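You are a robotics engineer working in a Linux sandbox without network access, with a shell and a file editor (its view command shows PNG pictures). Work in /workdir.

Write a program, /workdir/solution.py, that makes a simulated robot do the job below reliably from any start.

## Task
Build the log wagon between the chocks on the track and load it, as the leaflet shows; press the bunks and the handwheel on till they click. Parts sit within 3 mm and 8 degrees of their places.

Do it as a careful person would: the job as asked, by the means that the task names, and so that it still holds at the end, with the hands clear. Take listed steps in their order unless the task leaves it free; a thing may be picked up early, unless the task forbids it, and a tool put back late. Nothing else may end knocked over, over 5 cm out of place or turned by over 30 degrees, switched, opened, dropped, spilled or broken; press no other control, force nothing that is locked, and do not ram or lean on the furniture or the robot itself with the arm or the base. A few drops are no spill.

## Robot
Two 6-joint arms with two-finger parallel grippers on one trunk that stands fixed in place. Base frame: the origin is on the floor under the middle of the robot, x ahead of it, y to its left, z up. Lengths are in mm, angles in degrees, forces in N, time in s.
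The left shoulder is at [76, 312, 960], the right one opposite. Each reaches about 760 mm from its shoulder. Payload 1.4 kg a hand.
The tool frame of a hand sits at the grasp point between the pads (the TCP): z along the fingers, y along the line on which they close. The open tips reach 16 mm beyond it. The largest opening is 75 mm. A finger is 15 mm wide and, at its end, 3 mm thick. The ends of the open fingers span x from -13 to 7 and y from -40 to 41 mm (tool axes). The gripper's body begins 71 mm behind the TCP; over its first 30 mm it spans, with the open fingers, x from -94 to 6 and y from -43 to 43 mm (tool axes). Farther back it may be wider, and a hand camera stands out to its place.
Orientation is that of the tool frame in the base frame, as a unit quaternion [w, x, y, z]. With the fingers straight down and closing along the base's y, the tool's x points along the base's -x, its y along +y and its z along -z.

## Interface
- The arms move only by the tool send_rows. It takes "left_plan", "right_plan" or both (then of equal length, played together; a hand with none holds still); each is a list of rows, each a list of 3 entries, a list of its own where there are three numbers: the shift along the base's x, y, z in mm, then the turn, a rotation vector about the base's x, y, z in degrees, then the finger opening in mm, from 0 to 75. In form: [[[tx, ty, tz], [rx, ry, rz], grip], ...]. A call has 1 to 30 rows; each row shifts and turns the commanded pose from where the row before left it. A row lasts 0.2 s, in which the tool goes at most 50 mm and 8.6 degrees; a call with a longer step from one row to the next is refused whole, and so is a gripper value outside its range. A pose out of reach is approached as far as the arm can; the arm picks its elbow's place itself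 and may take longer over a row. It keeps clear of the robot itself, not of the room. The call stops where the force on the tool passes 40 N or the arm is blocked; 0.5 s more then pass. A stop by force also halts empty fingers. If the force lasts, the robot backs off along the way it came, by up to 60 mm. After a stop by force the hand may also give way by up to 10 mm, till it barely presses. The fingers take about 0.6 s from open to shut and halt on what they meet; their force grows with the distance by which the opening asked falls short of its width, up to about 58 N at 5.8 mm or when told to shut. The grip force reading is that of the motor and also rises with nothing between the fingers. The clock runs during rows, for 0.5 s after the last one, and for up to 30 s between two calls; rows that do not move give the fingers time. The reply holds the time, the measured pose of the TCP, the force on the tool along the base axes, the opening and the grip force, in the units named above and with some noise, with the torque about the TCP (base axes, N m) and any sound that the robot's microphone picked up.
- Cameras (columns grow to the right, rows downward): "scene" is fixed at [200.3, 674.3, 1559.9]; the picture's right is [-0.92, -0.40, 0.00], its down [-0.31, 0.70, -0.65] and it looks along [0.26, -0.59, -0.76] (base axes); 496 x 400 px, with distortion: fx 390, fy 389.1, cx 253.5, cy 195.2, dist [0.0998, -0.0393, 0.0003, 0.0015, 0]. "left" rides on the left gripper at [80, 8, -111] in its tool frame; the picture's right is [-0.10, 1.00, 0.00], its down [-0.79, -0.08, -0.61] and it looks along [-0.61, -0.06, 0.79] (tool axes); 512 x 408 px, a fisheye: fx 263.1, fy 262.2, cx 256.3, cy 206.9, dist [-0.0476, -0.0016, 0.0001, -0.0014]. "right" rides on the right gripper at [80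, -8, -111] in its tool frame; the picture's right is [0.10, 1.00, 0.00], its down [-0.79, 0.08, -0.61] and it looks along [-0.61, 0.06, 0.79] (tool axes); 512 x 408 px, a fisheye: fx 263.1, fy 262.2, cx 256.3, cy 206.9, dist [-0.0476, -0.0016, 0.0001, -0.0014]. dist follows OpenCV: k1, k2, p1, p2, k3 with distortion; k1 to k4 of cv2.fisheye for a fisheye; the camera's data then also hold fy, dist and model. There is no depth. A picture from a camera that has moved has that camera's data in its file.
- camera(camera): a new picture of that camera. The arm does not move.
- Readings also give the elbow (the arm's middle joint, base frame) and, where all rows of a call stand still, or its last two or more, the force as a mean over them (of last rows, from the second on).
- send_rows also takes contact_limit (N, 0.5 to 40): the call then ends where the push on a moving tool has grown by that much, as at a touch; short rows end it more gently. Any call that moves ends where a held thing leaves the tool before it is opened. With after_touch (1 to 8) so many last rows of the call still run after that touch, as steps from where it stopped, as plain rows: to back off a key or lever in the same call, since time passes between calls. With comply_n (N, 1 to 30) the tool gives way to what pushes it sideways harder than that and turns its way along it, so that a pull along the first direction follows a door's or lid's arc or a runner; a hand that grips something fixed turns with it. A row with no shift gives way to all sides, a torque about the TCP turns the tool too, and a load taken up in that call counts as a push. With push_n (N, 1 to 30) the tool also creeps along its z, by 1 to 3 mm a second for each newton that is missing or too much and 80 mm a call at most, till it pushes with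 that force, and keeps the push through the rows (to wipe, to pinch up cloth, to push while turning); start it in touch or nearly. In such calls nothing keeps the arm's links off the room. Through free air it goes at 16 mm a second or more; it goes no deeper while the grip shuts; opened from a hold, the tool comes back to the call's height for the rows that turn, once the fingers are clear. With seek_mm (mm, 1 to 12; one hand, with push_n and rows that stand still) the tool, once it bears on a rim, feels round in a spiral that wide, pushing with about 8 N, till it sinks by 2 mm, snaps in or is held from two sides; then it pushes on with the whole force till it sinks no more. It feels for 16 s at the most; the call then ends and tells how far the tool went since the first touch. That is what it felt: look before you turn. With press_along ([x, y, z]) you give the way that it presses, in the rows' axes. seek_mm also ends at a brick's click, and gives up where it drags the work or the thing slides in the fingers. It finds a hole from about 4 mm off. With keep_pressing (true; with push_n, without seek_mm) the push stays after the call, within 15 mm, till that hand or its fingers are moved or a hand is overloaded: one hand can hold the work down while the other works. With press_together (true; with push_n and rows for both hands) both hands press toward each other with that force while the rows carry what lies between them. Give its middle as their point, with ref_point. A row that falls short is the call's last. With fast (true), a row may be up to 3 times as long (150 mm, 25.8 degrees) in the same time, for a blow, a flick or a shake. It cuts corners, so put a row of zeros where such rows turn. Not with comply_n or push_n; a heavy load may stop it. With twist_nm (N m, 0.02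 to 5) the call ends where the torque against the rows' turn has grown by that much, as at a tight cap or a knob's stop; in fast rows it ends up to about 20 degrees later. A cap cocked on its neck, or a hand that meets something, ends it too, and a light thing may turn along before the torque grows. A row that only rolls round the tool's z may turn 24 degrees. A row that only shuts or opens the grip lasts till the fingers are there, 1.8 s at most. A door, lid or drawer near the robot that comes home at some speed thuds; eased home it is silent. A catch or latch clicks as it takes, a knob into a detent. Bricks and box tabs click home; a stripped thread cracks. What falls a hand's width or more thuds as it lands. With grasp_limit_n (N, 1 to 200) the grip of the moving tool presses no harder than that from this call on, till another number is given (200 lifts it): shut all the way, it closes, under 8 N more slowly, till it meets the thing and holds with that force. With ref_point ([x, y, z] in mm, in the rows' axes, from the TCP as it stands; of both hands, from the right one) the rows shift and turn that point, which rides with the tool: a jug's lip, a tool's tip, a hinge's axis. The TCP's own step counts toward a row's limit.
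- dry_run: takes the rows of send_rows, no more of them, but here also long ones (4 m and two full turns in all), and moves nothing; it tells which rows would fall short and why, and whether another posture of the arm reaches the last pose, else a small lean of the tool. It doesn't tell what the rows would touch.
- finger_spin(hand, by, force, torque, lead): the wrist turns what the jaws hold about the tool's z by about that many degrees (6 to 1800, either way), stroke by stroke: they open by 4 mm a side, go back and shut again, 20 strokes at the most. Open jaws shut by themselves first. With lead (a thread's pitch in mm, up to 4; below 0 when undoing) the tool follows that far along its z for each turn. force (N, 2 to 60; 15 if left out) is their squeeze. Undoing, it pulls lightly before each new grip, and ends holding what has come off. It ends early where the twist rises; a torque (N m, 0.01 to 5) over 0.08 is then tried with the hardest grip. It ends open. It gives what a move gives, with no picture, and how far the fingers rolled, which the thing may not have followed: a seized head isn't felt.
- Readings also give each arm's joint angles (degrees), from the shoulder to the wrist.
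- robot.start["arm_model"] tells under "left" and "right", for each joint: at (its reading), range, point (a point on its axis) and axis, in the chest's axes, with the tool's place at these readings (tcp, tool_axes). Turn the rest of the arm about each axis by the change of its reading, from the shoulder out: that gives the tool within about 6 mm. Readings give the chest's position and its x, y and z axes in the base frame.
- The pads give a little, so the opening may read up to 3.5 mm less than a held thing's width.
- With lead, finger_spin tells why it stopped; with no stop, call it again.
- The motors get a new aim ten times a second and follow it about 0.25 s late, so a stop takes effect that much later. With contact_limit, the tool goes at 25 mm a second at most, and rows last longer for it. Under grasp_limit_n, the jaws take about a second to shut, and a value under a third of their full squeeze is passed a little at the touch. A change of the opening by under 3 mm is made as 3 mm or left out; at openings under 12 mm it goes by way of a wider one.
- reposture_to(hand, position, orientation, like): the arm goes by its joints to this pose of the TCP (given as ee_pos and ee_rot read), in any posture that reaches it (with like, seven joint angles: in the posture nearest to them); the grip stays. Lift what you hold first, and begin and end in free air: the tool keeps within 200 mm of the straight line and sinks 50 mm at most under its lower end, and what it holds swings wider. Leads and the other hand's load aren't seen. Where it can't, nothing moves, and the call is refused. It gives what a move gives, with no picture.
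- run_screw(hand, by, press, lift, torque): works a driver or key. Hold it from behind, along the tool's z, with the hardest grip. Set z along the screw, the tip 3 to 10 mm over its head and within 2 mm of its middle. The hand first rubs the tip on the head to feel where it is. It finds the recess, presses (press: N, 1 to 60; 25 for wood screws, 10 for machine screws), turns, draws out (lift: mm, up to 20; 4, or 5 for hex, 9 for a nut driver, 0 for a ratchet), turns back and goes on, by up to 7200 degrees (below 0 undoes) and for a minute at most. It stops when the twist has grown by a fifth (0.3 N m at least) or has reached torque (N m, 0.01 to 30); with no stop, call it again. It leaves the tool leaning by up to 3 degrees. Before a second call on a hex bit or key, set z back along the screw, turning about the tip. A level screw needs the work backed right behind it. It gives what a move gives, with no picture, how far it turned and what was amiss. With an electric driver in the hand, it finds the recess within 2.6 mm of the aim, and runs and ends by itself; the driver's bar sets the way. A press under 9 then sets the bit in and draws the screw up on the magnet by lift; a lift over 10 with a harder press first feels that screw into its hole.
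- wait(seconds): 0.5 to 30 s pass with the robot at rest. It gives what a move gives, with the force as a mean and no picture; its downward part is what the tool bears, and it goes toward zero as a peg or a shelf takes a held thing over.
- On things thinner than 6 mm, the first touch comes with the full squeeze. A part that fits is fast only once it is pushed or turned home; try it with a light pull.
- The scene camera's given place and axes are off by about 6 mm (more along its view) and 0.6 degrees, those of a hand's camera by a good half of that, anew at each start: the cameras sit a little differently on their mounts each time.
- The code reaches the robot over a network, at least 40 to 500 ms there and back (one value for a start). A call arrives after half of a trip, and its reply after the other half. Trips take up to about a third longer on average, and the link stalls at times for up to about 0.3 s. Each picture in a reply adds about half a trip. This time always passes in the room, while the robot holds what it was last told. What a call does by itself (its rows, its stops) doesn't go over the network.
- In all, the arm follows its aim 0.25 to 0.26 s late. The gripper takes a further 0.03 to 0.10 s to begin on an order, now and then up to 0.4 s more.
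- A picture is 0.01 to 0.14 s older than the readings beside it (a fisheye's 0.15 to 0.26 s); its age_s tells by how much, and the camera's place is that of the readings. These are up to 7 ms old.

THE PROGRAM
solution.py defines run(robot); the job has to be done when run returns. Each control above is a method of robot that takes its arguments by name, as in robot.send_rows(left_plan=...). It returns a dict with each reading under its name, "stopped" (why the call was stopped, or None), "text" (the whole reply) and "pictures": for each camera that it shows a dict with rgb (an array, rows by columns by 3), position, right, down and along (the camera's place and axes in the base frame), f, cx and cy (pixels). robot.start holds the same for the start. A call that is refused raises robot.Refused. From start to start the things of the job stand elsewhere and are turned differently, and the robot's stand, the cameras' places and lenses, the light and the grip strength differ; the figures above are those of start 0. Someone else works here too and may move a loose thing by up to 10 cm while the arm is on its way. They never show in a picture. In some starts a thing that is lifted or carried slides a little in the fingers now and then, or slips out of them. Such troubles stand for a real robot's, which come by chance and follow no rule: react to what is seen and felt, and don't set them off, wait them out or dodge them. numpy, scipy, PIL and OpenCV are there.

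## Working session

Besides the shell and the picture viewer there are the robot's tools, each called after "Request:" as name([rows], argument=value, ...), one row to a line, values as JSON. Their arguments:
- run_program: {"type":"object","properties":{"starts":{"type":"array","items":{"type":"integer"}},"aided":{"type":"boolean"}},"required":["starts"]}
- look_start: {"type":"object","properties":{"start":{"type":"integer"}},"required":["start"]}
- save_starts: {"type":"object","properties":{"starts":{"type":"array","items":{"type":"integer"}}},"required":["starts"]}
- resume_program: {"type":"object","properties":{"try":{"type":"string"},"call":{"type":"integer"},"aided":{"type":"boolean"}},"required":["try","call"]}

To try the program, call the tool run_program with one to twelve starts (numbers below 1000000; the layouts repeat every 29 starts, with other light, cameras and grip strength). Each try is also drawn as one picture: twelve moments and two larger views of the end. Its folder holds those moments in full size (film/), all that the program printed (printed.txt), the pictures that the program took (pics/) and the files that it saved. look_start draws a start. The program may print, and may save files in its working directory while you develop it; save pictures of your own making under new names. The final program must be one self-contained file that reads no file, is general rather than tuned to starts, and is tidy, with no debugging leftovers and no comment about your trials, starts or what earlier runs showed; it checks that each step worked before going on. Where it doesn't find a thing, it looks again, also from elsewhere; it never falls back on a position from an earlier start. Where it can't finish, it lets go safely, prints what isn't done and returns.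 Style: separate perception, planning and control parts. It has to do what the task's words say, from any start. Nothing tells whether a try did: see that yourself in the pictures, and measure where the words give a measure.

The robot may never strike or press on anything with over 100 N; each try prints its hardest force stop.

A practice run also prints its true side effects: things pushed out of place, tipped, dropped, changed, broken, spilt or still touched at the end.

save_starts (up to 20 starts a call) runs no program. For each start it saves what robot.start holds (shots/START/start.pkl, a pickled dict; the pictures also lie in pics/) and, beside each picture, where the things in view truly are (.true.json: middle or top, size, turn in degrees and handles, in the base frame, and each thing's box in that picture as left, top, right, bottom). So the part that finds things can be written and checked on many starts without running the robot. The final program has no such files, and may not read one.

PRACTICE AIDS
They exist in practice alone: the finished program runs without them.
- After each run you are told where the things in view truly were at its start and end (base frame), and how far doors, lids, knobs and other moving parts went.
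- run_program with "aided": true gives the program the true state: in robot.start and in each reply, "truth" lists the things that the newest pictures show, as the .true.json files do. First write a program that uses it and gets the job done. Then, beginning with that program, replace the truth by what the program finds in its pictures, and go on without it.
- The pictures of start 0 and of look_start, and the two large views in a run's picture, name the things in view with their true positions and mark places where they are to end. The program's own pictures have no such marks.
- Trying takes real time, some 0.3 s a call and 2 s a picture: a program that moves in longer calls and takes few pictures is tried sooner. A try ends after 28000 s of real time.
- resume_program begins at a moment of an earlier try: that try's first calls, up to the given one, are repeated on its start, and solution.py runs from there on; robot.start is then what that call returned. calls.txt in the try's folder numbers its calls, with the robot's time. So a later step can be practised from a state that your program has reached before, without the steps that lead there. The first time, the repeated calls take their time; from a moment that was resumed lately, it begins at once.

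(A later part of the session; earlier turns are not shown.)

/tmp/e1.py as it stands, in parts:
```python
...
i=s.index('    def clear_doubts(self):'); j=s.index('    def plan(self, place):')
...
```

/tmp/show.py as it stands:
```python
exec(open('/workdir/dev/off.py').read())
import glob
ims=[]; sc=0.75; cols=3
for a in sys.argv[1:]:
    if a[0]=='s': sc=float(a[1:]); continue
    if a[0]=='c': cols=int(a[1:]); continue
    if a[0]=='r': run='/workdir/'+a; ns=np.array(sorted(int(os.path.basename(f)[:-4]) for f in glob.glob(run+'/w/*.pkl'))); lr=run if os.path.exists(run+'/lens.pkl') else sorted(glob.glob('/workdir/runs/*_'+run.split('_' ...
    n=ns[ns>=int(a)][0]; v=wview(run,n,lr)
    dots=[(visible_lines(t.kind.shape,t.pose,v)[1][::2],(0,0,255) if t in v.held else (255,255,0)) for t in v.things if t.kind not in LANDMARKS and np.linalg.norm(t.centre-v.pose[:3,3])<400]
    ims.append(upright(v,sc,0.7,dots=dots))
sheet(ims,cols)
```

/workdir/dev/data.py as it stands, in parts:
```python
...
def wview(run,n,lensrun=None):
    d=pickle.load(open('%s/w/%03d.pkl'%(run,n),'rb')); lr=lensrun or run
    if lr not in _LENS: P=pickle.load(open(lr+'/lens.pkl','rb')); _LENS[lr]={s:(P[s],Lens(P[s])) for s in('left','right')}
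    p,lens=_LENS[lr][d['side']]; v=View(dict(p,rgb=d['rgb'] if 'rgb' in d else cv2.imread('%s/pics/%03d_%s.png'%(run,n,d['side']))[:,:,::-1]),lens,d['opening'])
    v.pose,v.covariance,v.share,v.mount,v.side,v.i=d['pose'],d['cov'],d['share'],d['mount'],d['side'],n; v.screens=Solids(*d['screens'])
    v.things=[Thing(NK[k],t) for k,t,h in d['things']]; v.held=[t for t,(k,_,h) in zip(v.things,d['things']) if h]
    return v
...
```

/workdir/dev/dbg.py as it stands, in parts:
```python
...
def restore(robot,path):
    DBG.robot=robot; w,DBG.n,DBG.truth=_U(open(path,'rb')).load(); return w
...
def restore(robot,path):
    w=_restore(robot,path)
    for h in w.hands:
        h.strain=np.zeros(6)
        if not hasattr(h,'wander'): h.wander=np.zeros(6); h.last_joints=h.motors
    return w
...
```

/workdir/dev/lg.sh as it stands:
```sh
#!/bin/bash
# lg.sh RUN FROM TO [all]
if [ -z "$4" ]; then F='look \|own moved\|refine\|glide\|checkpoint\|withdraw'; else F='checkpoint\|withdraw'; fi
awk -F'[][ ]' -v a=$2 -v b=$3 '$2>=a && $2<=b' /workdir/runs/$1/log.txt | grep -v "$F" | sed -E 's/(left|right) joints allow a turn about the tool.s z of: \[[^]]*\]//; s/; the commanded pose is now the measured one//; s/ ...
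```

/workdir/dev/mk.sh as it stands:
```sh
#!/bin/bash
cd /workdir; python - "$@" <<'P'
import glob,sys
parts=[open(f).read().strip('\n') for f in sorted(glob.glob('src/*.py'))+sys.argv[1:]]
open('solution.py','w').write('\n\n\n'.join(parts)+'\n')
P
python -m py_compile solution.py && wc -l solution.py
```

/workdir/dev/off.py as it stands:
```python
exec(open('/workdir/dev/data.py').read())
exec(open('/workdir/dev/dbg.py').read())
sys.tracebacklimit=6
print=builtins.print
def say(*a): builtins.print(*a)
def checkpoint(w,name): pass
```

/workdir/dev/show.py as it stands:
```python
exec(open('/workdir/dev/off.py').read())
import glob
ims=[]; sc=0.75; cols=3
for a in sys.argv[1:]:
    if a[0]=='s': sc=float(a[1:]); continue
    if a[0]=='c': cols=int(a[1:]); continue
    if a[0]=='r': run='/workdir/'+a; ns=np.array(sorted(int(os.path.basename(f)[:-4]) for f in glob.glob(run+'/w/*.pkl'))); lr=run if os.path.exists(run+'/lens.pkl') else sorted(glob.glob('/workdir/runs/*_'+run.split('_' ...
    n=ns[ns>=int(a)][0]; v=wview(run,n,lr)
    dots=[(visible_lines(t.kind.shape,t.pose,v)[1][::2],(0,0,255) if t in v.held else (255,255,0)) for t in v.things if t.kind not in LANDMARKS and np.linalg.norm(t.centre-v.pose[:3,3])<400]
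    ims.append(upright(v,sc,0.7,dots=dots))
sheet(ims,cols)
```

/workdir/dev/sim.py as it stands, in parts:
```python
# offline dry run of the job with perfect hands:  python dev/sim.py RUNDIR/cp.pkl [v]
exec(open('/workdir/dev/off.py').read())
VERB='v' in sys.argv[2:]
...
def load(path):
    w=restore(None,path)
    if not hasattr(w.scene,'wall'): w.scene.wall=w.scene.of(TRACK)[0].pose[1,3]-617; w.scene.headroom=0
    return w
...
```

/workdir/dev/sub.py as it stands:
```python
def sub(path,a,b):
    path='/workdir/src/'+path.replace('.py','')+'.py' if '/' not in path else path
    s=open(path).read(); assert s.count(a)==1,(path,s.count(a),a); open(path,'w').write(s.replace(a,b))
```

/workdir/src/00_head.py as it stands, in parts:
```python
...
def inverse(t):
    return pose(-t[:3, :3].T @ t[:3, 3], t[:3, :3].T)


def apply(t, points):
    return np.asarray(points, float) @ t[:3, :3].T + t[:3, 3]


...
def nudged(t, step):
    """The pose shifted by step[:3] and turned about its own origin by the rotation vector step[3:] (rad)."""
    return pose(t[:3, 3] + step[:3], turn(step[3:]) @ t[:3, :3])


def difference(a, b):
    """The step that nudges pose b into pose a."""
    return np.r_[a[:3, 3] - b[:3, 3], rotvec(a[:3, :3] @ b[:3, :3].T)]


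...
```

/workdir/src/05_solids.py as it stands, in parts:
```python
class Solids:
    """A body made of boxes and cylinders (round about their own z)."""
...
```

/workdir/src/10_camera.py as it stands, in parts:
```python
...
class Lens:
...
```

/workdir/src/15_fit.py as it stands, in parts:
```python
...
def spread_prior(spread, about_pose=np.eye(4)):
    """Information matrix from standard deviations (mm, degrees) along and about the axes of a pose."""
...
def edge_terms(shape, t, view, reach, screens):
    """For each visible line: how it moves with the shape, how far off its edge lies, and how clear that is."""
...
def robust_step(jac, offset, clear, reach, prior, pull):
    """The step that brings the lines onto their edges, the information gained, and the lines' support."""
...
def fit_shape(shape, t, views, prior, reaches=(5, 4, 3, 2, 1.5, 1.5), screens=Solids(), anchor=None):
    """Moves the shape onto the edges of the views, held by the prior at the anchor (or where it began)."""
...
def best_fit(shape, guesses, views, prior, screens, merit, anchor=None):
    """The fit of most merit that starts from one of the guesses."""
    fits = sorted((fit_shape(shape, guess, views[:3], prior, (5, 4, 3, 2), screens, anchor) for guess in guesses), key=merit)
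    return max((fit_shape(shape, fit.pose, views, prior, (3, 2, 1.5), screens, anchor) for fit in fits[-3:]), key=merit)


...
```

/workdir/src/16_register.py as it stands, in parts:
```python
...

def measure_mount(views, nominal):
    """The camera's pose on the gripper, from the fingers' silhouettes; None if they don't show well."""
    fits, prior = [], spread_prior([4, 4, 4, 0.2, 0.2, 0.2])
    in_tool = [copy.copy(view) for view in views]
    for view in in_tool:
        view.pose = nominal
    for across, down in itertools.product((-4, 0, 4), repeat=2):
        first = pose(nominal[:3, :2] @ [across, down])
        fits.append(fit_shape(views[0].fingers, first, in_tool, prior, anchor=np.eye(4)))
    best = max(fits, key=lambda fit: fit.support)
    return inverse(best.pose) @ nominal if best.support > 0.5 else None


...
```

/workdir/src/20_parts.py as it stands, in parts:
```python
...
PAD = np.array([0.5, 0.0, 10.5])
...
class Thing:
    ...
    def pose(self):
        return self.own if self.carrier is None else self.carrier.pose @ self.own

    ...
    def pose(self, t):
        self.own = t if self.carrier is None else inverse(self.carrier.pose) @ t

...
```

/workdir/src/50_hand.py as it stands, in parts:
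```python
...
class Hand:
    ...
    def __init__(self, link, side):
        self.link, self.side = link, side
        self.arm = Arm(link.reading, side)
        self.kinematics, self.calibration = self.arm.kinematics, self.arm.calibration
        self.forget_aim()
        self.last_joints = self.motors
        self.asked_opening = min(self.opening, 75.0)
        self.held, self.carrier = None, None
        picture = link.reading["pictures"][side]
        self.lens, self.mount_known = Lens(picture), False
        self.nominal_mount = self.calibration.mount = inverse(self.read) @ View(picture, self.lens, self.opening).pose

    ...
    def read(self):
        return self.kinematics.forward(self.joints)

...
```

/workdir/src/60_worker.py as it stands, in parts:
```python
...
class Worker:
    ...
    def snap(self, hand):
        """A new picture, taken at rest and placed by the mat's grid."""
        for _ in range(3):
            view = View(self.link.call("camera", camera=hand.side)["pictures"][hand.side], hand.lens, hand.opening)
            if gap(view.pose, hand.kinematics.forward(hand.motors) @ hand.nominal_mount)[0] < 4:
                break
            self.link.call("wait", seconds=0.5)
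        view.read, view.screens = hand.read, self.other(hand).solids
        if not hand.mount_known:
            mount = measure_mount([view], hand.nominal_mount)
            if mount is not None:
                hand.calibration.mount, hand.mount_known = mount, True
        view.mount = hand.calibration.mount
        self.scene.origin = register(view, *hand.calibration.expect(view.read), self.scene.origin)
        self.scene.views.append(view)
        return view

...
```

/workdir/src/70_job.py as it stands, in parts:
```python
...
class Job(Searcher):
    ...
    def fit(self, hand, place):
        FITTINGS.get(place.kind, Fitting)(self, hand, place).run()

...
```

View /workdir/v/a.png

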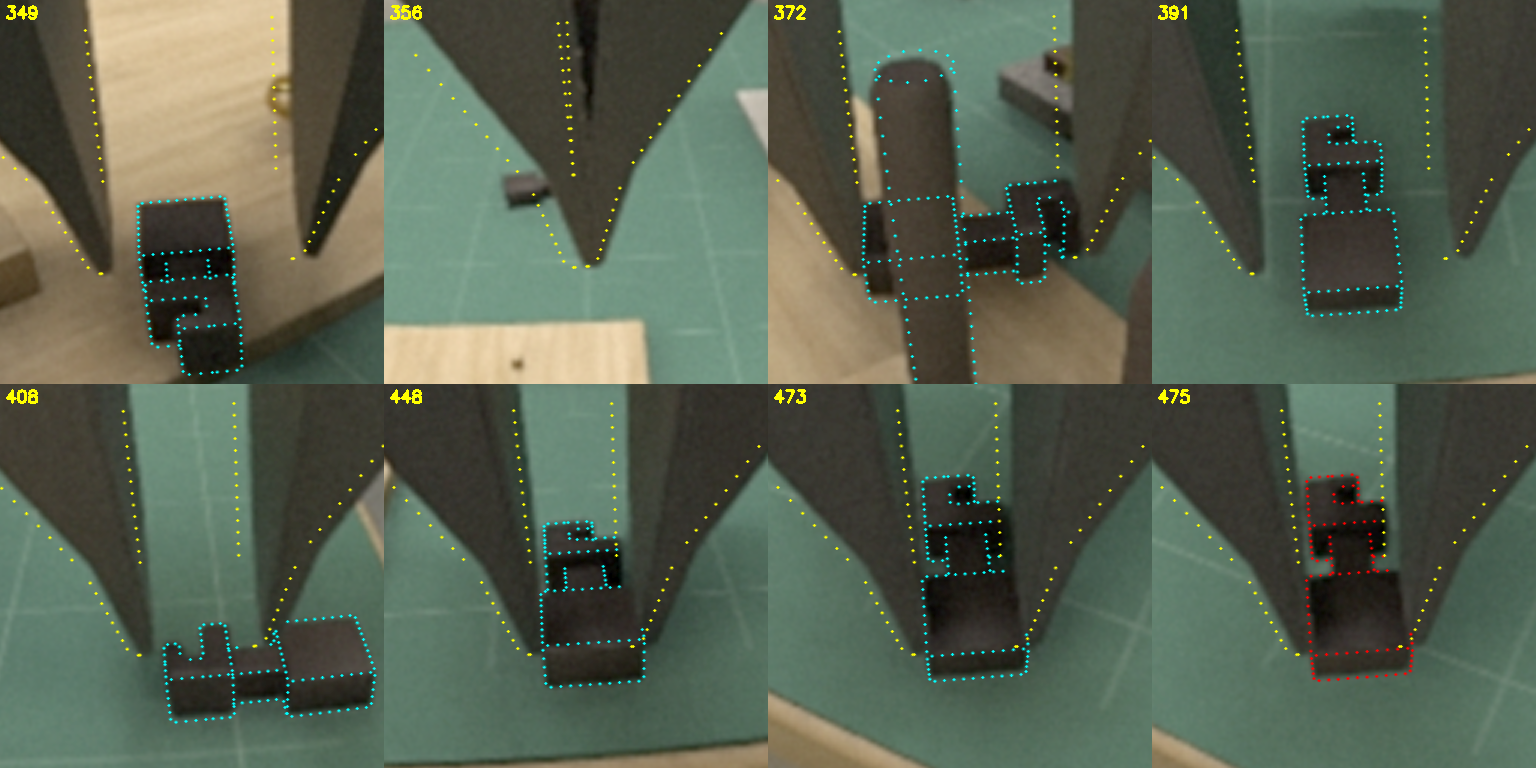

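```bash
cd /workdir && cat > /tmp/m2.py <<'E'
import sys; runs=sys.argv[1:]; sys.argv=['x']
exec(open('/workdir/dev/off.py').read())
def joint(views,nominal,grid=(-4,0,4),rot=0.2):
    prior=spread_prior([4,4,4,rot,rot,rot]); vs=[copy.copy(v) for v in views]
    for v in vs: v.pose=nominal
    best=None
    for a,d in itertools.product(grid,repeat=2):
        t=pose(nominal[:3,:2]@[a,d])
        for reach in (5,4,3,2,1.5,1.5):
            jac,off,cl=map(np.concatenate,zip(*(edge_terms(v.fingers,t,v,reach,Solids()) for v in vs)))
            step,info,sh=robust_step(jac,off,cl,reach,prior,prior@difference(np.eye(4),t)); t=nudged(t,step)
        if best is None or sh>best[0]: best=(sh,t)
    return best[0],inverse(best[1])@nominal
for r in runs:
    ns=sorted(int(os.path.basename(f)[:-4]) for f in glob.glob(r+'/w/*.pkl'))
    info=[(n,)+tuple(pickle.load(open('%s/w/%03d.pkl'%(r,n),'rb'))[k] for k in ('side','opening','mount')) for n in ns[:140]]
    w=restore(None,sorted(glob.glob(r+'/cp_0*.pkl'))[0])
    for h in w.hands:
        mine=[i for i in info if i[1]==h.side]
        mid=[i[0] for i in mine if 12<i[2]<60][:8]; used=mine[-1][3]
        s,ref=joint([wview(r,n) for n in mid+[i[0] for i in mine[:4]]],h.nominal_mount)
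        s1,m1=joint([wview(r,mine[0][0])],h.nominal_mount); s3,m3=joint([wview(r,i[0]) for i in mine[:3]],h.nominal_mount)
        e=lambda m:(apply(m@inverse(ref),PAD)-PAD).round(1)
        print(r[5:],h.side[0],len(mid),'ref %.2f'%s,(apply(ref@inverse(h.nominal_mount),PAD)-PAD).round(1),'used',e(used),'one %.2f'%s1,e(m1),'three %.2f'%s3,e(m3),flush=True)
E
python /tmp/m2.py runs/059_* 2>&1 | tail -26 | cut -c1-170
```

```text
059_start29 l 8 ref 0.77 [-1.4  1.7  0.9] used [-0.1 -0.1  0.2] one 0.79 [-0.1 -0.1  0.2] three 0.86 [-0.1  0.   0.2]
059_start29 r 8 ref 0.79 [ 5.5  3.4 -1.5] used [-0.1 -0.2  0.1] one 0.81 [-0.1 -0.2  0.1] three 0.82 [-0.1 -0.1  0.2]
059_start32 l 8 ref 0.82 [ 0.5 -3.7 -0.2] used [-0.2  0.   0.2] one 0.78 [-0.2  0.   0.2] three 0.89 [-0.1 -0.   0.2]
059_start32 r 8 ref 0.77 [-1.7 -2.8  2.1] used [ 0.  -0.1 -0.2] one 0.76 [ 0.  -0.1 -0.2] three 0.84 [ 0. -0. -0.]
059_start36 l 8 ref 0.82 [-4.2 -2.5  6.3] used [ 4.1 -2.  -7.1] one 0.53 [ 4.1 -2.  -7.1] three 0.52 [ 4.  -1.9 -7. ]
059_start36 r 0 ref 0.82 [-1.7  0.5  1.6] used [-0.  -0.  -0.1] one 0.76 [-0.  -0.  -0.1] three 0.82 [ 0.  0. -0.]
059_start37 l 8 ref 0.77 [-0.2 -1.   3.9] used [ 0.  -0.2 -0.2] one 0.72 [ 0.  -0.2 -0.2] three 0.84 [-0.  -0.1  0.1]
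059_start37 r 8 ref 0.78 [ 2.1  2.4 -1.6] used [-0.2  0.1  0.3] one 0.71 [-0.2  0.1  0.3] three 0.82 [-0.1  0.1  0.2]
059_start38 l 8 ref 0.78 [-2.5  1.6  3.5] used [ 0.1 -0.1  0.2] one 0.84 [ 0.1 -0.1  0.2] three 0.89 [ 0.1 -0.1  0.3]
059_start38 r 8 ref 0.82 [-0.4 -1.8 -5.9] used [ 0.1 -0.1 -0. ] one 0.76 [ 0.1 -0.1 -0. ] three 0.85 [-0.   0.   0.2]
059_start39 l 8 ref 0.82 [ 3.4 -2.  -3.4] used [-0.1  0.1  0.4] one 0.74 [-0.1  0.1  0.4] three 0.85 [0.  0.1 0.3]
059_start39 r 8 ref 0.77 [-0.1 -3.7 -1.7] used [ 0.  -0.1  0.1] one 0.74 [ 0.  -0.1  0.1] three 0.83 [-0.  -0.   0.3]
059_start40 l 8 ref 0.77 [1.4 0.6 0.3] used [-0.2  0.   0.3] one 0.78 [-0.2  0.   0.3] three 0.84 [-0.1  0.   0.2]
059_start40 r 8 ref 0.75 [ 2.2  2.1 -3.8] used [-0.2 -0.1  0.2] one 0.76 [-0.2 -0.1  0.2] three 0.83 [-0.1 -0.1  0.3]
059_start41 l 8 ref 0.72 [5.6 1.  0.8] used [-0.4 -0.   0.8] one 0.73 [-0.4 -0.   0.8] three 0.82 [-0.3 -0.   0.6]
059_start41 r 8 ref 0.82 [ 4.1 -2.2 -3.4] used [-0.2 -0.   0.3] one 0.82 [-0.2 -0.   0.3] three 0.89 [-0.1 -0.1  0.2]
059_start43 l 8 ref 0.84 [ 2.5  0.3 -4.4] used [-0.1  0.1  0.3] one 0.84 [-0.1  0.1  0.3] three 0.88 [0.  0.1 0.1]
059_start43 r 2 ref 0.89 [ 1.4  2.4 -7.3] used [-0.1  0.1  0.3] one 0.80 [-0.1  0.1  0.3] three 0.86 [-0.1 -0.   0.1]
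059_start44 l 8 ref 0.84 [ 2.6 -0.1 -5.7] used [-0.2  0.   0.6] one 0.80 [-0.2  0.   0.6] three 0.87 [-0.1  0.1  0.4]
059_start44 r 8 ref 0.75 [ 5.3  1.1 -4.2] used [-0.2 -0.   0.4] one 0.79 [-0.2 -0.   0.4] three 0.84 [-0.1 -0.   0.3]
059_start53 l 8 ref 0.83 [ 0.6 -0.1 -1.3] used [-0.1 -0.1  0.2] one 0.87 [-0.1 -0.1  0.2] three 0.88 [-0.  -0.   0.2]
059_start53 r 0 ref 0.74 [ 2.9  2.1 -2.8] used [-0.1 -0.  -0. ] one 0.67 [-0.1 -0.  -0. ] three 0.75 [-0.1 -0.   0. ]
059_start55 l 8 ref 0.78 [ 1.8 -3.8 -0.2] used [-0.2  0.   0.5] one 0.86 [-0.2  0.   0.5] three 0.90 [-0.1 -0.   0.5]
059_start55 r 8 ref 0.85 [ 4.3 -4.4  1. ] used [-0.  -0.2  0. ] one 0.83 [-0.  -0.2  0. ] three 0.87 [ 0.  -0.1  0. ]
```

```bash
cd /workdir && python - <<'E'
exec(open('/workdir/dev/sub.py').read())
sub('16_register','''def measure_mount(views, nominal):
    """The camera's pose on the gripper, from the fingers' silhouettes; None if they don't show well."""
    fits, prior = [], spread_prior([4, 4, 4, 0.2, 0.2, 0.2])
    in_tool = [copy.copy(view) for view in views]
    for view in in_tool:
        view.pose = nominal
    for across, down in itertools.product((-4, 0, 4), repeat=2):
        first = pose(nominal[:3, :2] @ [across, down])
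        fits.append(fit_shape(views[0].fingers, first, in_tool, prior, anchor=np.eye(4)))
    best = max(fits, key=lambda fit: fit.support)
    return inverse(best.pose) @ nominal if best.support > 0.5 else None
''','''def measure_mount(view, nominal):
    """The camera's pose on the gripper, from the fingers' silhouettes, and how well they bear it out."""
    in_tool, prior, offsets = copy.copy(view), spread_prior([4, 4, 4, 0.2, 0.2, 0.2]), (-9, -6, -3, 0, 3, 6, 9)
    in_tool.pose = nominal
    guesses = [pose(nominal[:3, :3] @ step) for step in itertools.product(offsets, offsets, (-6, 0, 6))]
    best = best_fit(view.fingers, guesses, [in_tool], prior, Solids(), lambda fit: fit.support, np.eye(4))
    return inverse(best.pose) @ nominal, best.support
''')
sub('60_worker','''        if not hand.mount_known:
            mount = measure_mount([view], hand.nominal_mount)
            if mount is not None:
                hand.calibration.mount, hand.mount_known = mount, True
''','''        if hand.mount_support < 0.7 and not hand.held:
            mount, share = measure_mount(view, hand.nominal_mount)
            if share > hand.mount_support:
                hand.calibration.mount, hand.mount_support = mount, share
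''')
sub('50_hand','self.lens, self.mount_known = Lens(picture), False','self.lens, self.mount_support = Lens(picture), 0.4')
E
cat >> dev/dbg.py <<'E'
_restore4=restore
def restore(robot,path):
    w=_restore4(robot,path)
    for h in w.hands: h.mount_support=getattr(h,'mount_support',0.9)
    return w
E
cat > /tmp/m3.py <<'E'
import sys; runs=sys.argv[1:]; sys.argv=['x']
exec(open('/workdir/dev/off.py').read())
for r in runs:
    ns=sorted(int(os.path.basename(f)[:-4]) for f in glob.glob(r+'/w/*.pkl'))
    info=[(n,)+tuple(pickle.load(open('%s/w/%03d.pkl'%(r,n),'rb'))[k] for k in ('side','opening','mount')) for n in ns[:12]]
    w=restore(None,sorted(glob.glob(r+'/cp_0*.pkl'))[0]); out=[]
    for h in w.hands:
        mine=[i for i in info if i[1]==h.side]; t0=time.process_time()
        for i in mine[:2]:
            m,s=measure_mount(wview(r,i[0]),h.nominal_mount); out.append('%.2f %s'%(s,(apply(m@inverse(mine[-1][3]),PAD)-PAD).round(1)))
    print(r[5:],*out,'%.1fs'%(time.process_time()-t0),flush=True)
E
dev/mk.sh dev/dbg.py; python /tmp/m3.py runs/059_* runs/040_* 2>&1 | tail -26 | cut -c1-170
```

```text
3136 solution.py
059_start29 0.79 [-0. -0.  0.] 0.78 [ 0.   0.1 -0.2] 0.81 [-0.  0.  0.] 0.80 [-0.   0.1  0.3] 0.8s
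059_start32 0.78 [-0. -0.  0.] 0.85 [ 0.1  0.  -0.1] 0.76 [-0.  0.  0.] 0.78 [-0.  -0.1  0.1] 0.8s
059_start36 0.85 [-4.   1.9  7. ] 0.80 [-4.   1.9  6.9] 0.75 [ 0.  0. -0.] 0.77 [ 0.1  0.1 -0.1] 0.8s
059_start37 0.72 [ 0.  0. -0.] 0.75 [-0.1  0.   0.1] 0.72 [-0. -0. -0.] 0.80 [ 0. -0. -0.] 0.8s
059_start38 0.84 [-0. -0. -0.] 0.83 [ 0. -0.  0.] 0.76 [-0. -0. -0.] 0.84 [-0.1  0.1  0.5] 0.8s
059_start39 0.74 [ 0. -0. -0.] 0.79 [0.1 0.  0.2] 0.74 [ 0. -0. -0.] 0.81 [0.  0.  0.1] 0.8s
059_start40 0.78 [-0. -0.  0.] 0.76 [-0.   0.  -0.1] 0.76 [-0. -0.  0.] 0.78 [-0.1  0.1  0.3] 0.8s
059_start41 0.73 [-0.  0.  0.] 0.76 [ 0.  -0.  -0.2] 0.82 [0. 0. 0.] 0.84 [ 0.  -0.   0.1] 0.8s
059_start43 0.84 [-0.  0.  0.] 0.81 [ 0.   0.  -0.1] 0.79 [-0.  0. -0.] 0.79 [-0. -0. -0.] 0.8s
059_start44 0.80 [ 0.  0. -0.] 0.74 [ 0.1 -0.1 -0.3] 0.79 [-0. -0.  0.] 0.74 [-0.   0.   0.2] 0.8s
059_start53 0.87 [-0. -0. -0.] 0.79 [ 0. -0. -0.] 0.67 [ 0. -0. -0.] 0.74 [-0.1  0.1  0.2] 0.8s
059_start55 0.86 [ 0.  0. -0.] 0.82 [-0.1 -0.   0.1] 0.83 [0. 0. 0.] 0.77 [ 0.1  0.  -0.1] 0.8s
040_start0 0.75 [ 0.  0. -0.] 0.79 [-0.1  0.1  0.1] 0.74 [ 0. -0. -0.] 0.73 [-0.1  0.1  0.4] 0.8s
040_start1 0.82 [ 0.   0.  -0.1] 0.81 [-0.  -0.   0.1] 0.73 [-0.  0.  0.] 0.78 [-0.   0.1 -0. ] 0.8s
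040_start10 0.71 [-0.  0. -0.] 0.73 [-0.1  0.  -0.1] 0.76 [ 0.  0. -0.] 0.78 [-0.   0.   0.1] 0.8s
040_start13 0.84 [-0.  0.  0.] 0.81 [0. 0. 0.] 0.69 [-0. -0. -0.] 0.81 [0.1 0.  0.2] 0.8s
040_start2 0.79 [-0.  0.  0.] 0.82 [-0.1 -0.   0.2] 0.84 [-0. -0.  0.] 0.81 [ 0.  0. -0.] 0.8s
040_start24 0.81 [ 0. -0. -0.] 0.75 [ 0.  -0.1 -0. ] 0.70 [ 0. -0. -0.] 0.72 [-0.2  0.   0.4] 0.8s
040_start26 0.78 [-0.  0.  0.] 0.81 [-0.2  0.   0.4] 0.68 [-0. -0.  0.] 0.68 [ 0.  -0.1  0.5] 0.8s
040_start3 0.82 [ 0.  0. -0.] 0.84 [-0.  0.  0.] 0.72 [-0. -0.  0.] 0.77 [-0.1 -0.1  0.1] 0.8s
040_start4 0.83 [-0. -0.  0.] 0.81 [-0.  -0.   0.1] 0.81 [ 0. -0. -0.] 0.77 [-0.   0.   0.3] 0.8s
040_start5 0.81 [0. 0. 0.] 0.82 [ 0.  -0.   0.3] 0.75 [0. 0. 0.] 0.84 [0. 0. 0.] 0.8s
040_start6 0.82 [ 0.  0. -0.] 0.68 [ 0.  -0.   0.2] 0.81 [ 0.  0. -0.] 0.81 [-0.  0.  0.] 0.8s
040_start9 0.83 [-0. -0. -0.] 0.84 [-0. -0. -0.] 0.76 [ 0. -0. -0.] 0.78 [ 0.1 -0.1 -0.4] 0.8s
```

```bash
cd /workdir && W=165 dev/lg.sh 059_start55 247 840 | grep -v "(track)" | cut -c1-175 | head -90
```

```text
247 run RESULT right wheelset [ 0.69 1.06 -0.62] 0.5
247 PLAN frame [405.13 306.03 785.18] left cost 0.0 take [ 0.17 0. -0.98] 30 put [ 0. -0.17 -0.98] 22 stage None 0.1s
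262 take opening 13.3
277 align [ 0.29 -0.47 14.86] 0.6
286 lower 10.5 [-0.9 0.13 10.94] 0.6 [ 0.8 -0.5 -0.2]
298 lower 2 [ 0.24 -0.23 1.75] 0.8 [ 0. -0.6 -0.4]
300 let_go [ 0.3 -1.5 -2.4]
302 PRINT frame: the frame is not where it was
316 FIND frame 1 6 views -> [] 1
316 FIND frame 1 6 views -> [] 5
330 FIND frame 1 6 views -> [] 9
340 FIND frame 1 10 views -> [] 5
353 FIND frame 1 15 views -> [] 7
370 FIND frame 1 8 views -> [] 9
380 FIND frame 1 12 views -> [] 7
398 FIND frame 1 16 views -> [] 7
411 FIND frame 1 6 views -> [] 9
419 FIND frame 1 10 views -> [] 9
433 FIND frame 1 16 views -> [] 9
450 FIND frame 1 8 views -> [] 7
458 FIND frame 1 12 views -> [] 6
474 FIND frame 1 16 views -> [] 5
492 FIND frame 1 8 views -> [] 8
501 FIND frame 1 12 views -> [] 9
520 FIND frame 1 16 views -> [] 7
520 search None
520 PLAN left coupler [439.94 219.75 755.24] left cost 2.5 take [-0. 0.35 -0.94] 34 put [ 0. -0.36 -0.93] 26 stage None 1.6s
534 take opening 17.5
539 PRINT left coupler: the coupler is not where it was
547 FIND frame 1 3 views -> [] 1
547 FIND frame 1 3 views -> [array([355.66, -13.09, 792.19])] 1
547 search [375.72 -13.04 762.9 ]
558 let_go [ 0.2 -0.3 -2.4]
559 set_down None
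559 put_away None
565 FIND coupler 1 3 views -> [array([284.09, 58.16, 747.83])] 0
565 search [284.31 58.09 741.83]
565 PLAN frame [355.66 -13.09 792.19] right cost 3.0 take [ 0.53 0.34 -0.78] 30 put [ 0. 0.34 -0.94] 22 stage None 0.2s
579 take opening 13.3
605 align [ 0.11 -0.35 14.95] 0.4
614 lower 10.5 [-0.49 0.33 10.57] 0.5 [1.6 0. 0.7]
625 lower 2 [-0.19 -0.34 1.79] 0.4 [ 0.9 0.2 -0.8]
627 let_go [ 0. 0.2 -2. ]
629 run RESULT frame [-0.03 -0.67 0.21] 0.5
629 PLAN left coupler [284.09 58.16 747.83] left cost 2.2 take [ 0.04 -0.01 -1. ] 34 put [-0.01 0. -1. ] 26 stage None 0.7s
644 take opening 17.2
669 align [-0.2 0.15 8.67] 0.7
676 lower 3.5 [-0.06 0.28 2.77] 0.8 [ 0.4 -0.7 1. ]
679 lower 2 [ 0.6 -0.27 2.61] 0.6 [-0.7 0.5 1.1]
681 let_go [ 0.8 0.1 -2.4]
683 PRINT left coupler: the coupler is not where it was
697 FIND coupler 1 6 views -> [] 1
697 FIND coupler 1 6 views -> [] 9
711 FIND coupler 1 6 views -> [] 9
720 FIND coupler 1 10 views -> [array([419.54, 67.87, 762.22])] 4
720 search [425.48 68.08 763.05]
720 PLAN left coupler [558.52 213.38 754.08] left cost 3.5 take [ 0.17 -0.18 -0.97] 34 put [-0.25 -0.43 -0.87] 30 stage [294.81 57.14 742. ] 3.3s
734 take opening 17.0
746 let_go [-0.4 -0.2 -1.1]
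747 set_down None
747 PLAN left coupler [295.69 57.99 747.93] left cost 1.8 take [ 0.16 0.3 -0.94] 34 put [-0. -0.34 -0.94] 26 stage None 0.6s
762 take opening 17.2
767 PRINT left coupler: the coupler is not where it was
771 PRINT left coupler: the coupler is not where it was
789 let_go [ 0. 0.6 -1.4]
790 set_down None
790 put_away None
796 FIND coupler 1 3 views -> [] 1
796 FIND coupler 1 3 views -> [array([254.35, 10.98, 747.77])] 0
796 search [254.43 10.79 741.77]
796 PLAN left coupler [254.35 10.98 747.77] left cost 5.3 take [-0.28 -0.21 -0.94] 34 put [-0. -0.35 -0.94] 26 stage None 10.1s
800 >> send_rows {} None left hand out of reach, approached as far as the arm can: row 3 (row 3: the arm would meet the robot's body; short by 3.0 mm and 0.0 degrees
800 PRINT left coupler: the left arm was stopped: out of reach
800 PLAN left coupler [254.49 10.89 747.76] right cost 3.7 take [ 0.01 -0.02 -1. ] 34 put [ 0. 0. -1.] 30 stage [294.81 -32.86 742. ] 6.3s
805 PRINT left coupler: the coupler is not where it was
812 FIND coupler 1 3 views -> [array([254.3 , 11.05, 747.74])] 0
812 search [254.32 10.96 741.74]
812 PLAN left coupler [254.3 11.05 747.74] right cost 3.9 take [ 0. -0.01 -1. ] 55 put [ 0. 0. -1.] 51 stage [ 294.81 -122.86 742. ] 8.0s
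816 PRINT left coupler: the coupler is not where it was
823 FIND coupler 1 3 views -> [array([254.28, 10.97, 747.69])] 0
823 search [254.32 10.86 741.69]
823 PLAN left coupler [254.28 10.97 747.69] right cost 4.4 take [-0.17 0.28 -0.95] 55 put [-0.17 0.3 -0.94] 51 stage [ 294.81 -122.86 742. ] 8.9s
827 PRINT left coupler: the coupler is not where it was
834 FIND coupler 1 3 views -> [array([254.31, 11.03, 747.79])] 0
834 search [254.34 10.93 741.79]
835 PRINT Not done: left coupler, right coupler, left bunk, right bunk, handwheel, far stake of the right bunk, far stake of the left bunk, near stake of the right b
835 PRINT calls 835 cpu 440
```

```bash
cd /workdir && W=165 dev/lg.sh 059_start55 296 316 a | cut -c1-165 | head -40; rm -f v/a.png; python3 dev/show.py s0.75 c4 runs/059_start55 297 298 301 302 305 307 309 312
```

```text
296 glide left left -0.0 off [-0.12 -0.46] F [ 0. -0.6 -0.4] 10 calls
298 look 297 left share 0.98 innov [-0.07 0.26 -0.2 0.03 0.02 -0.04] doubt 0.22
298 look 298 right share 0.94 innov [-0.19 0.08 -0.09 -0.07 -0.01 0.04] doubt 0.43
298 (track) 0.21/160 0.40/565 sup 0.36 [404.97 -12.8 741.62]
298 frame 0.76/385 0.28/696 own moved [-0.06 -0.11 0.03 0.27 -0.03 -0.03] at [404.69 -13.02 775.87]
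298 lower 2 [ 0.24 -0.23 1.75] 0.8 [ 0. -0.6 -0.4]
300 let_go [ 0.3 -1.5 -2.4]
302 look 301 left share 0.97 innov [ 0.37 0.24 -0.04 0.02 0.01 0.08] doubt 0.29
302 look 302 right share 0.94 innov [-0.05 -0.11 -0.05 0.02 0.03 0.04] doubt 0.51
302 frame MISSING own moved [0. 0. 0. 0. 0. 0.] at [404.69 -13.02 775.87]
302 PRINT frame: the frame is not where it was
305 look 305 left share 0.95 innov [ 0.48 0.79 -0.47 0.05 0.03 0.05] doubt 0.51
307 look 307 left share 0.96 innov [ 0.59 0.26 -0.64 0.39 -0.03 0.08] doubt 0.56
309 look 309 left share 0.97 innov [-0.63 0.44 -3.2 0.63 0.02 0.14] doubt 0.45
312 look 312 right share 0.96 innov [-0.63 1.18 -0.63 -0.43 -0.18 0.16] doubt 0.49
314 look 314 right share 0.95 innov [-1.3 0.55 -2.01 -0.55 -0.13 -0.06] doubt 0.50
316 look 316 right share 0.96 innov [ 0.99 -0.53 0.33 -0.39 -0.22 0.12] doubt 0.45
316 FIND frame 1 6 views -> [] 1
316 FIND frame 1 6 views -> [] 5
```

View /workdir/v/a.png

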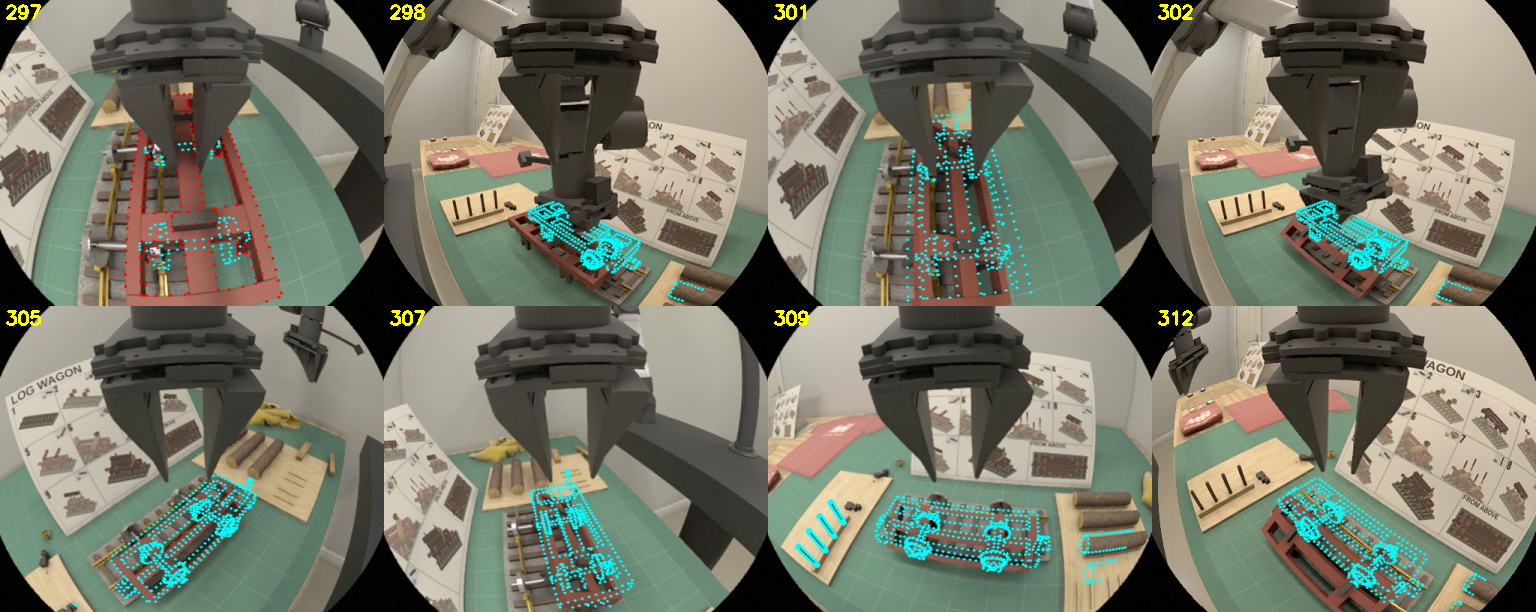

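```bash
cd /workdir && W=165 dev/lg.sh 059_start55 0 30 a | cut -c1-165 | head -40; for r in runs/059_*; do grep -m6 " look " $r/log.txt | sed -n '1p;4p' | sed -E 's/ +/ /g' | cut -d' ' -f5-18 | cut -c1-72 | paste -sd'|'; done; sed -n 60,176p src/10_camera.py
```

```text
2 look 002 left share 0.97 innov [ 20.31 -17.54 6.13 -5.42 -4.91 3.99] doubt 0.35
4 look 004 left share 0.96 innov [ 0.33 0.66 -1.03 0.16 0.04 0.05] doubt 0.35
6 look 006 left share 0.98 innov [-0.26 -1.4 2.14 -0.06 -0.49 -0.01] doubt 0.36
9 look 009 right share 0.97 innov [-27.24 -14.55 1.03 0.44 0.79 -5.82] doubt 0.32
11 look 011 right share 0.96 innov [-4.18 -0. -4.4 -0.14 -0.09 -0.04] doubt 0.35
13 look 013 right share 0.95 innov [ 1.5 -4.23 4.69 0.21 -0.87 -0.27] doubt 0.41
14 refine track [404.81 -12.86 742. ] s0.46 p0.68 up 1.00 5 1.1s
14 refine track [454.57 -13.33 742. ] s0.37 p0.57 up 1.00 5 1.1s
14 FIND track 1 6 views -> [array([404.81, -12.86, 742. ])] 0
14 refine leaflet [538.82 -65.86 762.11] s0.60 p0.21 up 1.00 5 0.2s
14 refine leaflet [ 544.03 -169.73 757.56] s0.45 p0.07 up 1.00 5 0.4s
14 refine leaflet [542.59 17.42 757.02] s0.28 p0.07 up 1.00 5 0.2s
14 FIND leaflet 1 6 views -> [array([538.82, -65.86, 762.11])] 0
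17 look 017 left share 0.95 innov [ 0.85 2.22 -4.41 0.87 -0.32 0.07] doubt 0.42
20 look 020 right share 0.96 innov [-4.78 2.78 -3.48 -0.89 -0.2 0.13] doubt 0.35
23 look 023 left share 0.97 innov [ 0.2 -2.56 0.28 -0.18 -0.26 -0.03] doubt 0.38
25 look 025 left share 0.75 innov [ 1.92 0.11 -0.12 0.18 -0.79 0.17] doubt 1.34
28 look 028 left share 0.96 innov [ 0.64 -1.19 0.12 0.12 -0.57 0.03] doubt 0.39
30 look 030 left share 0.97 innov [ 0.13 0.2 2.48 -0.31 -0.24 -0.01] doubt 0.29
left share 0.96 innov [ 0.16 5.46 2.54 1.77 -0.18 -1.4 ] doubt 0.51|right share 0.97 innov [-0.99 -0.51 1. -2.65 0.89 2.62] doubt 0.39
left share 0.92 innov [14.76 -9.42 5.75 -2.94 -3.69 -1.41] doubt 0.39|right share 0.93 innov [15.65 -0.79 1.58 0.66 -1.62 -0.42] doubt 0.55
left share 0.96 innov [ 9.84 -4.44 -2.56 -1.16 -2.47 2.21] doubt 0.42|right share 0.96 innov [ 6.01 1.1 3.56 -0.48 -4.19 0.36] doubt 0.54
left share 0.97 innov [-0.6 0.06 2.59 -0.12 0.14 -1.88] doubt 0.38|right share 0.95 innov [-4.65 5.73 3.9 3.28 -1.33 -1.45] doubt 0.51
left share 0.98 innov [ 3.54 -2.14 3.14 -0.31 -0.96 5.25] doubt 0.30|right share 0.97 innov [ 1.68 -8.45 2.12 -2.39 -0.59 -2.62] doubt 0.47
left share 0.95 innov [-3.18 -3.38 3.62 -1.12 0.91 1.37] doubt 0.45|right share 0.96 innov [-3.42 -2.05 2.8 -1.61 -1.78 -2.24] doubt 0.51
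left share 0.96 innov [-1.5 2.16 3.35 0.5 0.3 -2.94] doubt 0.41|right share 0.93 innov [-1.79 -4.03 1.09 -1.54 1.36 2.29] doubt 0.47
left share 0.95 innov [ 1.05 1.73 4.43 0.61 -0.31 -0.12] doubt 0.38|right share 0.98 innov [ 0.34 4.88 2.45 -0.18 -2.39 1.08] doubt 0.37
left share 0.94 innov [ 6.03 -2.05 3.83 -0.47 -1.53 1.42] doubt 0.63|right share 0.97 innov [ 3.82 1.47 3.83 0.29 -2.02 2.08] doubt 0.45
left share 0.96 innov [-3.5 4.49 3.33 1.31 0.79 -1.71] doubt 0.36|right share 0.95 innov [-5.5 6.48 3.86 1.44 -2.83 1.42] doubt 0.44
left share 0.97 innov [19.19 -4.51 4.98 -0.95 -4.97 3.02] doubt 0.50|right share 0.95 innov [20.3 -0.74 3.13 -2.88 -1.84 2.62] doubt 0.66
left share 0.97 innov [ 20.31 -17.54 6.13 -5.42 -4.91 3.99] doubt 0.35|right share 0.97 innov [-27.24 -14.55 1.03 0.44 0.79 -5.82] doubt 0.32
        self.noise = 0.4 + 1.2 * float(np.median(np.abs(np.diff(self.tone[60:340, 100:400], axis=1))))
        smooth = cv2.GaussianBlur(self.rgb.astype(np.float32), (0, 0), 1.0) + 4
        red, green, blue = np.log(smooth).transpose(2, 0, 1)
        mat = (green - red > 0.17) & (green - blue > 0.03) & (smooth[..., 1] > 28)
        self.mat = cv2.morphologyEx(mat.astype(np.uint8), cv2.MORPH_OPEN, np.ones((3, 3), np.uint8)) > 0

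    def project(self, points):
        return self.lens.project((np.asarray(points, float) - self.pose[:3, 3]) @ self.pose[:3, :3])

    def shows(self, pixels):
        inside = (pixels > 5).all(-1) & (pixels < [self.lens.width - 6, self.lens.height - 6]).all(-1)
        return inside & (np.linalg.norm((pixels - self.lens.centre) / self.lens.focal, axis=-1) < 0.96)

    @property
    def tool(self):
        return self.pose @ inverse(self.mount)

    def doubt(self, point):
        """How far off (mm) the view may see a point, because of its own pose's error."""
        lever = np.c_[np.eye(3), np.cross(point - self.pose[:3, 3], np.eye(3))]
        return np.sqrt(np.trace(lever @ self.covariance @ lever.T))

    def fingers_hide(self, points):
        return self.fingers.hide(apply(inverse(self.tool), points), self.mount[:3, 3])

    def on_plane(self, pixels, z):
        rays = self.lens.rays(pixels) @ self.pose[:3, :3].T
        return self.pose[:3, 3] + rays * ((z - self.pose[2, 3]) / np.minimum(rays[:, 2], -1e-3))[:, None]


def grid_marks(view):
    """Points on the mat's light lines: their rays, the rays' change along the line, and their weights."""
    closed = cv2.morphologyEx(view.mat.astype(np.uint8), cv2.MORPH_CLOSE, np.ones((3, 3), np.uint8))
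    inner = cv2.erode(closed, np.ones((9, 9), np.uint8), borderValue=0) > 0
    if inner.sum() < 1500:
        return None
    light = np.log(view.rgb.astype(np.float32) @ np.float32([0.45, 0.35, 0.2]) + 6)
    smooth = cv2.GaussianBlur(light, (0, 0), 1.1)
    gx, gy = (cv2.Sobel(smooth, cv2.CV_32F, *d, ksize=1) / 2 for d in ((1, 0), (0, 1)))
    xx, yy = (cv2.Sobel(smooth, cv2.CV_32F, *d, ksize=1) for d in ((2, 0), (0, 2)))
    xy = cv2.Sobel(gx, cv2.CV_32F, 0, 1, ksize=1) / 2
    tensor = [cv2.GaussianBlur(a * inner, (0, 0), 3.0) for a in (gx * gx, gx * gy, gy * gy)]
    across = 0.5 * np.arctan2(2 * tensor[1], tensor[0] - tensor[2])
    clean = np.hypot(2 * tensor[1], tensor[0] - tensor[2]) / (tensor[0] + tensor[2] + 1e-12)
    c, s = np.cos(across), np.sin(across)
    bend = -(xx * c * c + 2 * xy * c * s + yy * s * s)
    offset = (gx * c + gy * s) / np.maximum(bend, 1e-6)
    noise = 1.48 * np.median(np.abs(bend[inner]))
    v, u = np.nonzero(inner & (bend > 2.5 * noise) & (np.abs(offset) < 0.6) & (clean > 0.45))
    if len(u) < 80:
        return None
    normal = np.c_[c[v, u], s[v, u]]
    pixels = np.c_[u, v] + normal * offset[v, u, None]
    rays = view.lens.rays(pixels)
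    along = view.lens.rays(pixels + normal[:, ::-1] * [-1, 1]) - rays
    return rays, unit(along), np.minimum(bend[v, u] / (5 * noise), 1.0) * clean[v, u]


def level_by_lines(marks, rot):
    """The camera's turn that makes the marks run along the mat's two axes."""
    rays, along, weight = marks
    planes = np.cross(rays, along)
    for width in (0.2, 0.12, 0.08, 0.05, 0.04, 0.03):
        n, r = planes @ rot.T, rays @ rot.T
        lever = np.sqrt(1.001 - r[:, :2] ** 2)
        axis = np.argmin(np.abs(n[:, :2]) / lever, 1)
        rows = np.arange(len(n))
        error = n[rows, axis] / lever[rows, axis]
        jac = np.cross(n, np.eye(3)[axis]) / lever[rows, axis, None]
        w = weight * (r[:, 2] < -0.25) / (1 + (error / width) ** 2) ** 2
        rot = turn(-np.linalg.solve(jac.T @ (jac * w[:, None]) + 0.5 * np.eye(3), jac.T @ (w * error))) @ rot
    return rot


def fit_grid(marks, camera, origin, widths, expected, prior):
    """Fits the camera's pose so that the marks fall on the grid's lines.

    Gives the pose, the information that the marks add and the share of the marks that agree."""
    rays, along, weight = marks
    rows = np.arange(len(rays))
    for width in widths:
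        r = rays @ camera[:3, :3].T
        n = np.cross(r, along @ camera[:3, :3].T)
        runs = np.argmin(np.abs(n[:, :2]) / np.sqrt(1.001 - r[:, :2] ** 2), 1)
        reach = (MAT_Z - camera[2, 3]) / np.minimum(r[:, 2], -0.05)
        level = (camera[:3, 3] + r * reach[:, None])[rows, 1 - runs] - origin[1 - runs]
        slope = np.eye(3)[1 - runs] - EZ * (r[rows, 1 - runs] / np.minimum(r[:, 2], -0.05))[:, None]
        per_pixel = np.linalg.norm(slope, axis=1) * reach / 260
        error = wrapped(level, GRID) / per_pixel
        jac = np.c_[slope, np.cross(r * reach[:, None], slope)] / per_pixel[:, None]
        usable = weight * (per_pixel < 4.0) * (r[:, 2] < -0.2)
        w = usable * np.clip(1 - (error / (3 * width)) ** 2, 0, 1) ** 2
        information = jac.T @ (jac * w[:, None])
        pull = prior @ difference(camera, expected)
        camera = nudged(camera, -np.linalg.solve(information + prior, jac.T @ (w * error) + pull))
    return camera, information, (usable * (np.abs(error) < 0.8)).sum() / (usable.sum() + 20)


def search_grid(marks, camera, origin):
    """A first guess of the camera's place over the grid, and of the grid's origin if that is not known."""
    rays, along, weight = marks
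    r = rays @ camera[:3, :3].T
    n = np.cross(r, along @ camera[:3, :3].T)
    runs = np.argmin(np.abs(n[:, :2]) / np.sqrt(1.001 - r[:, :2] ** 2), 1)
    flat = r[:, :2] / -np.minimum(r[:, 2], -0.05)[:, None]
    weight = weight / (1 + (flat ** 2).sum(1)) ** 1.5
    heights = camera[2, 3] - MAT_Z + np.arange(-22, 22.1, 1.0)
    waves = np.stack([np.exp(2j * np.pi / GRID * np.outer(heights, flat[runs != k, k])) @ weight[runs != k]
                      for k in (0, 1)], 1)
    best = np.argmax(np.abs(waves).sum(1))
    line = camera[:2, 3] + np.angle(waves[best]) * GRID / (2 * np.pi)
    if origin is None:
        origin = line
    shift = np.r_[wrapped(origin - line, GRID), MAT_Z + heights[best] - camera[2, 3]]
    return shifted(camera, shift), origin
```

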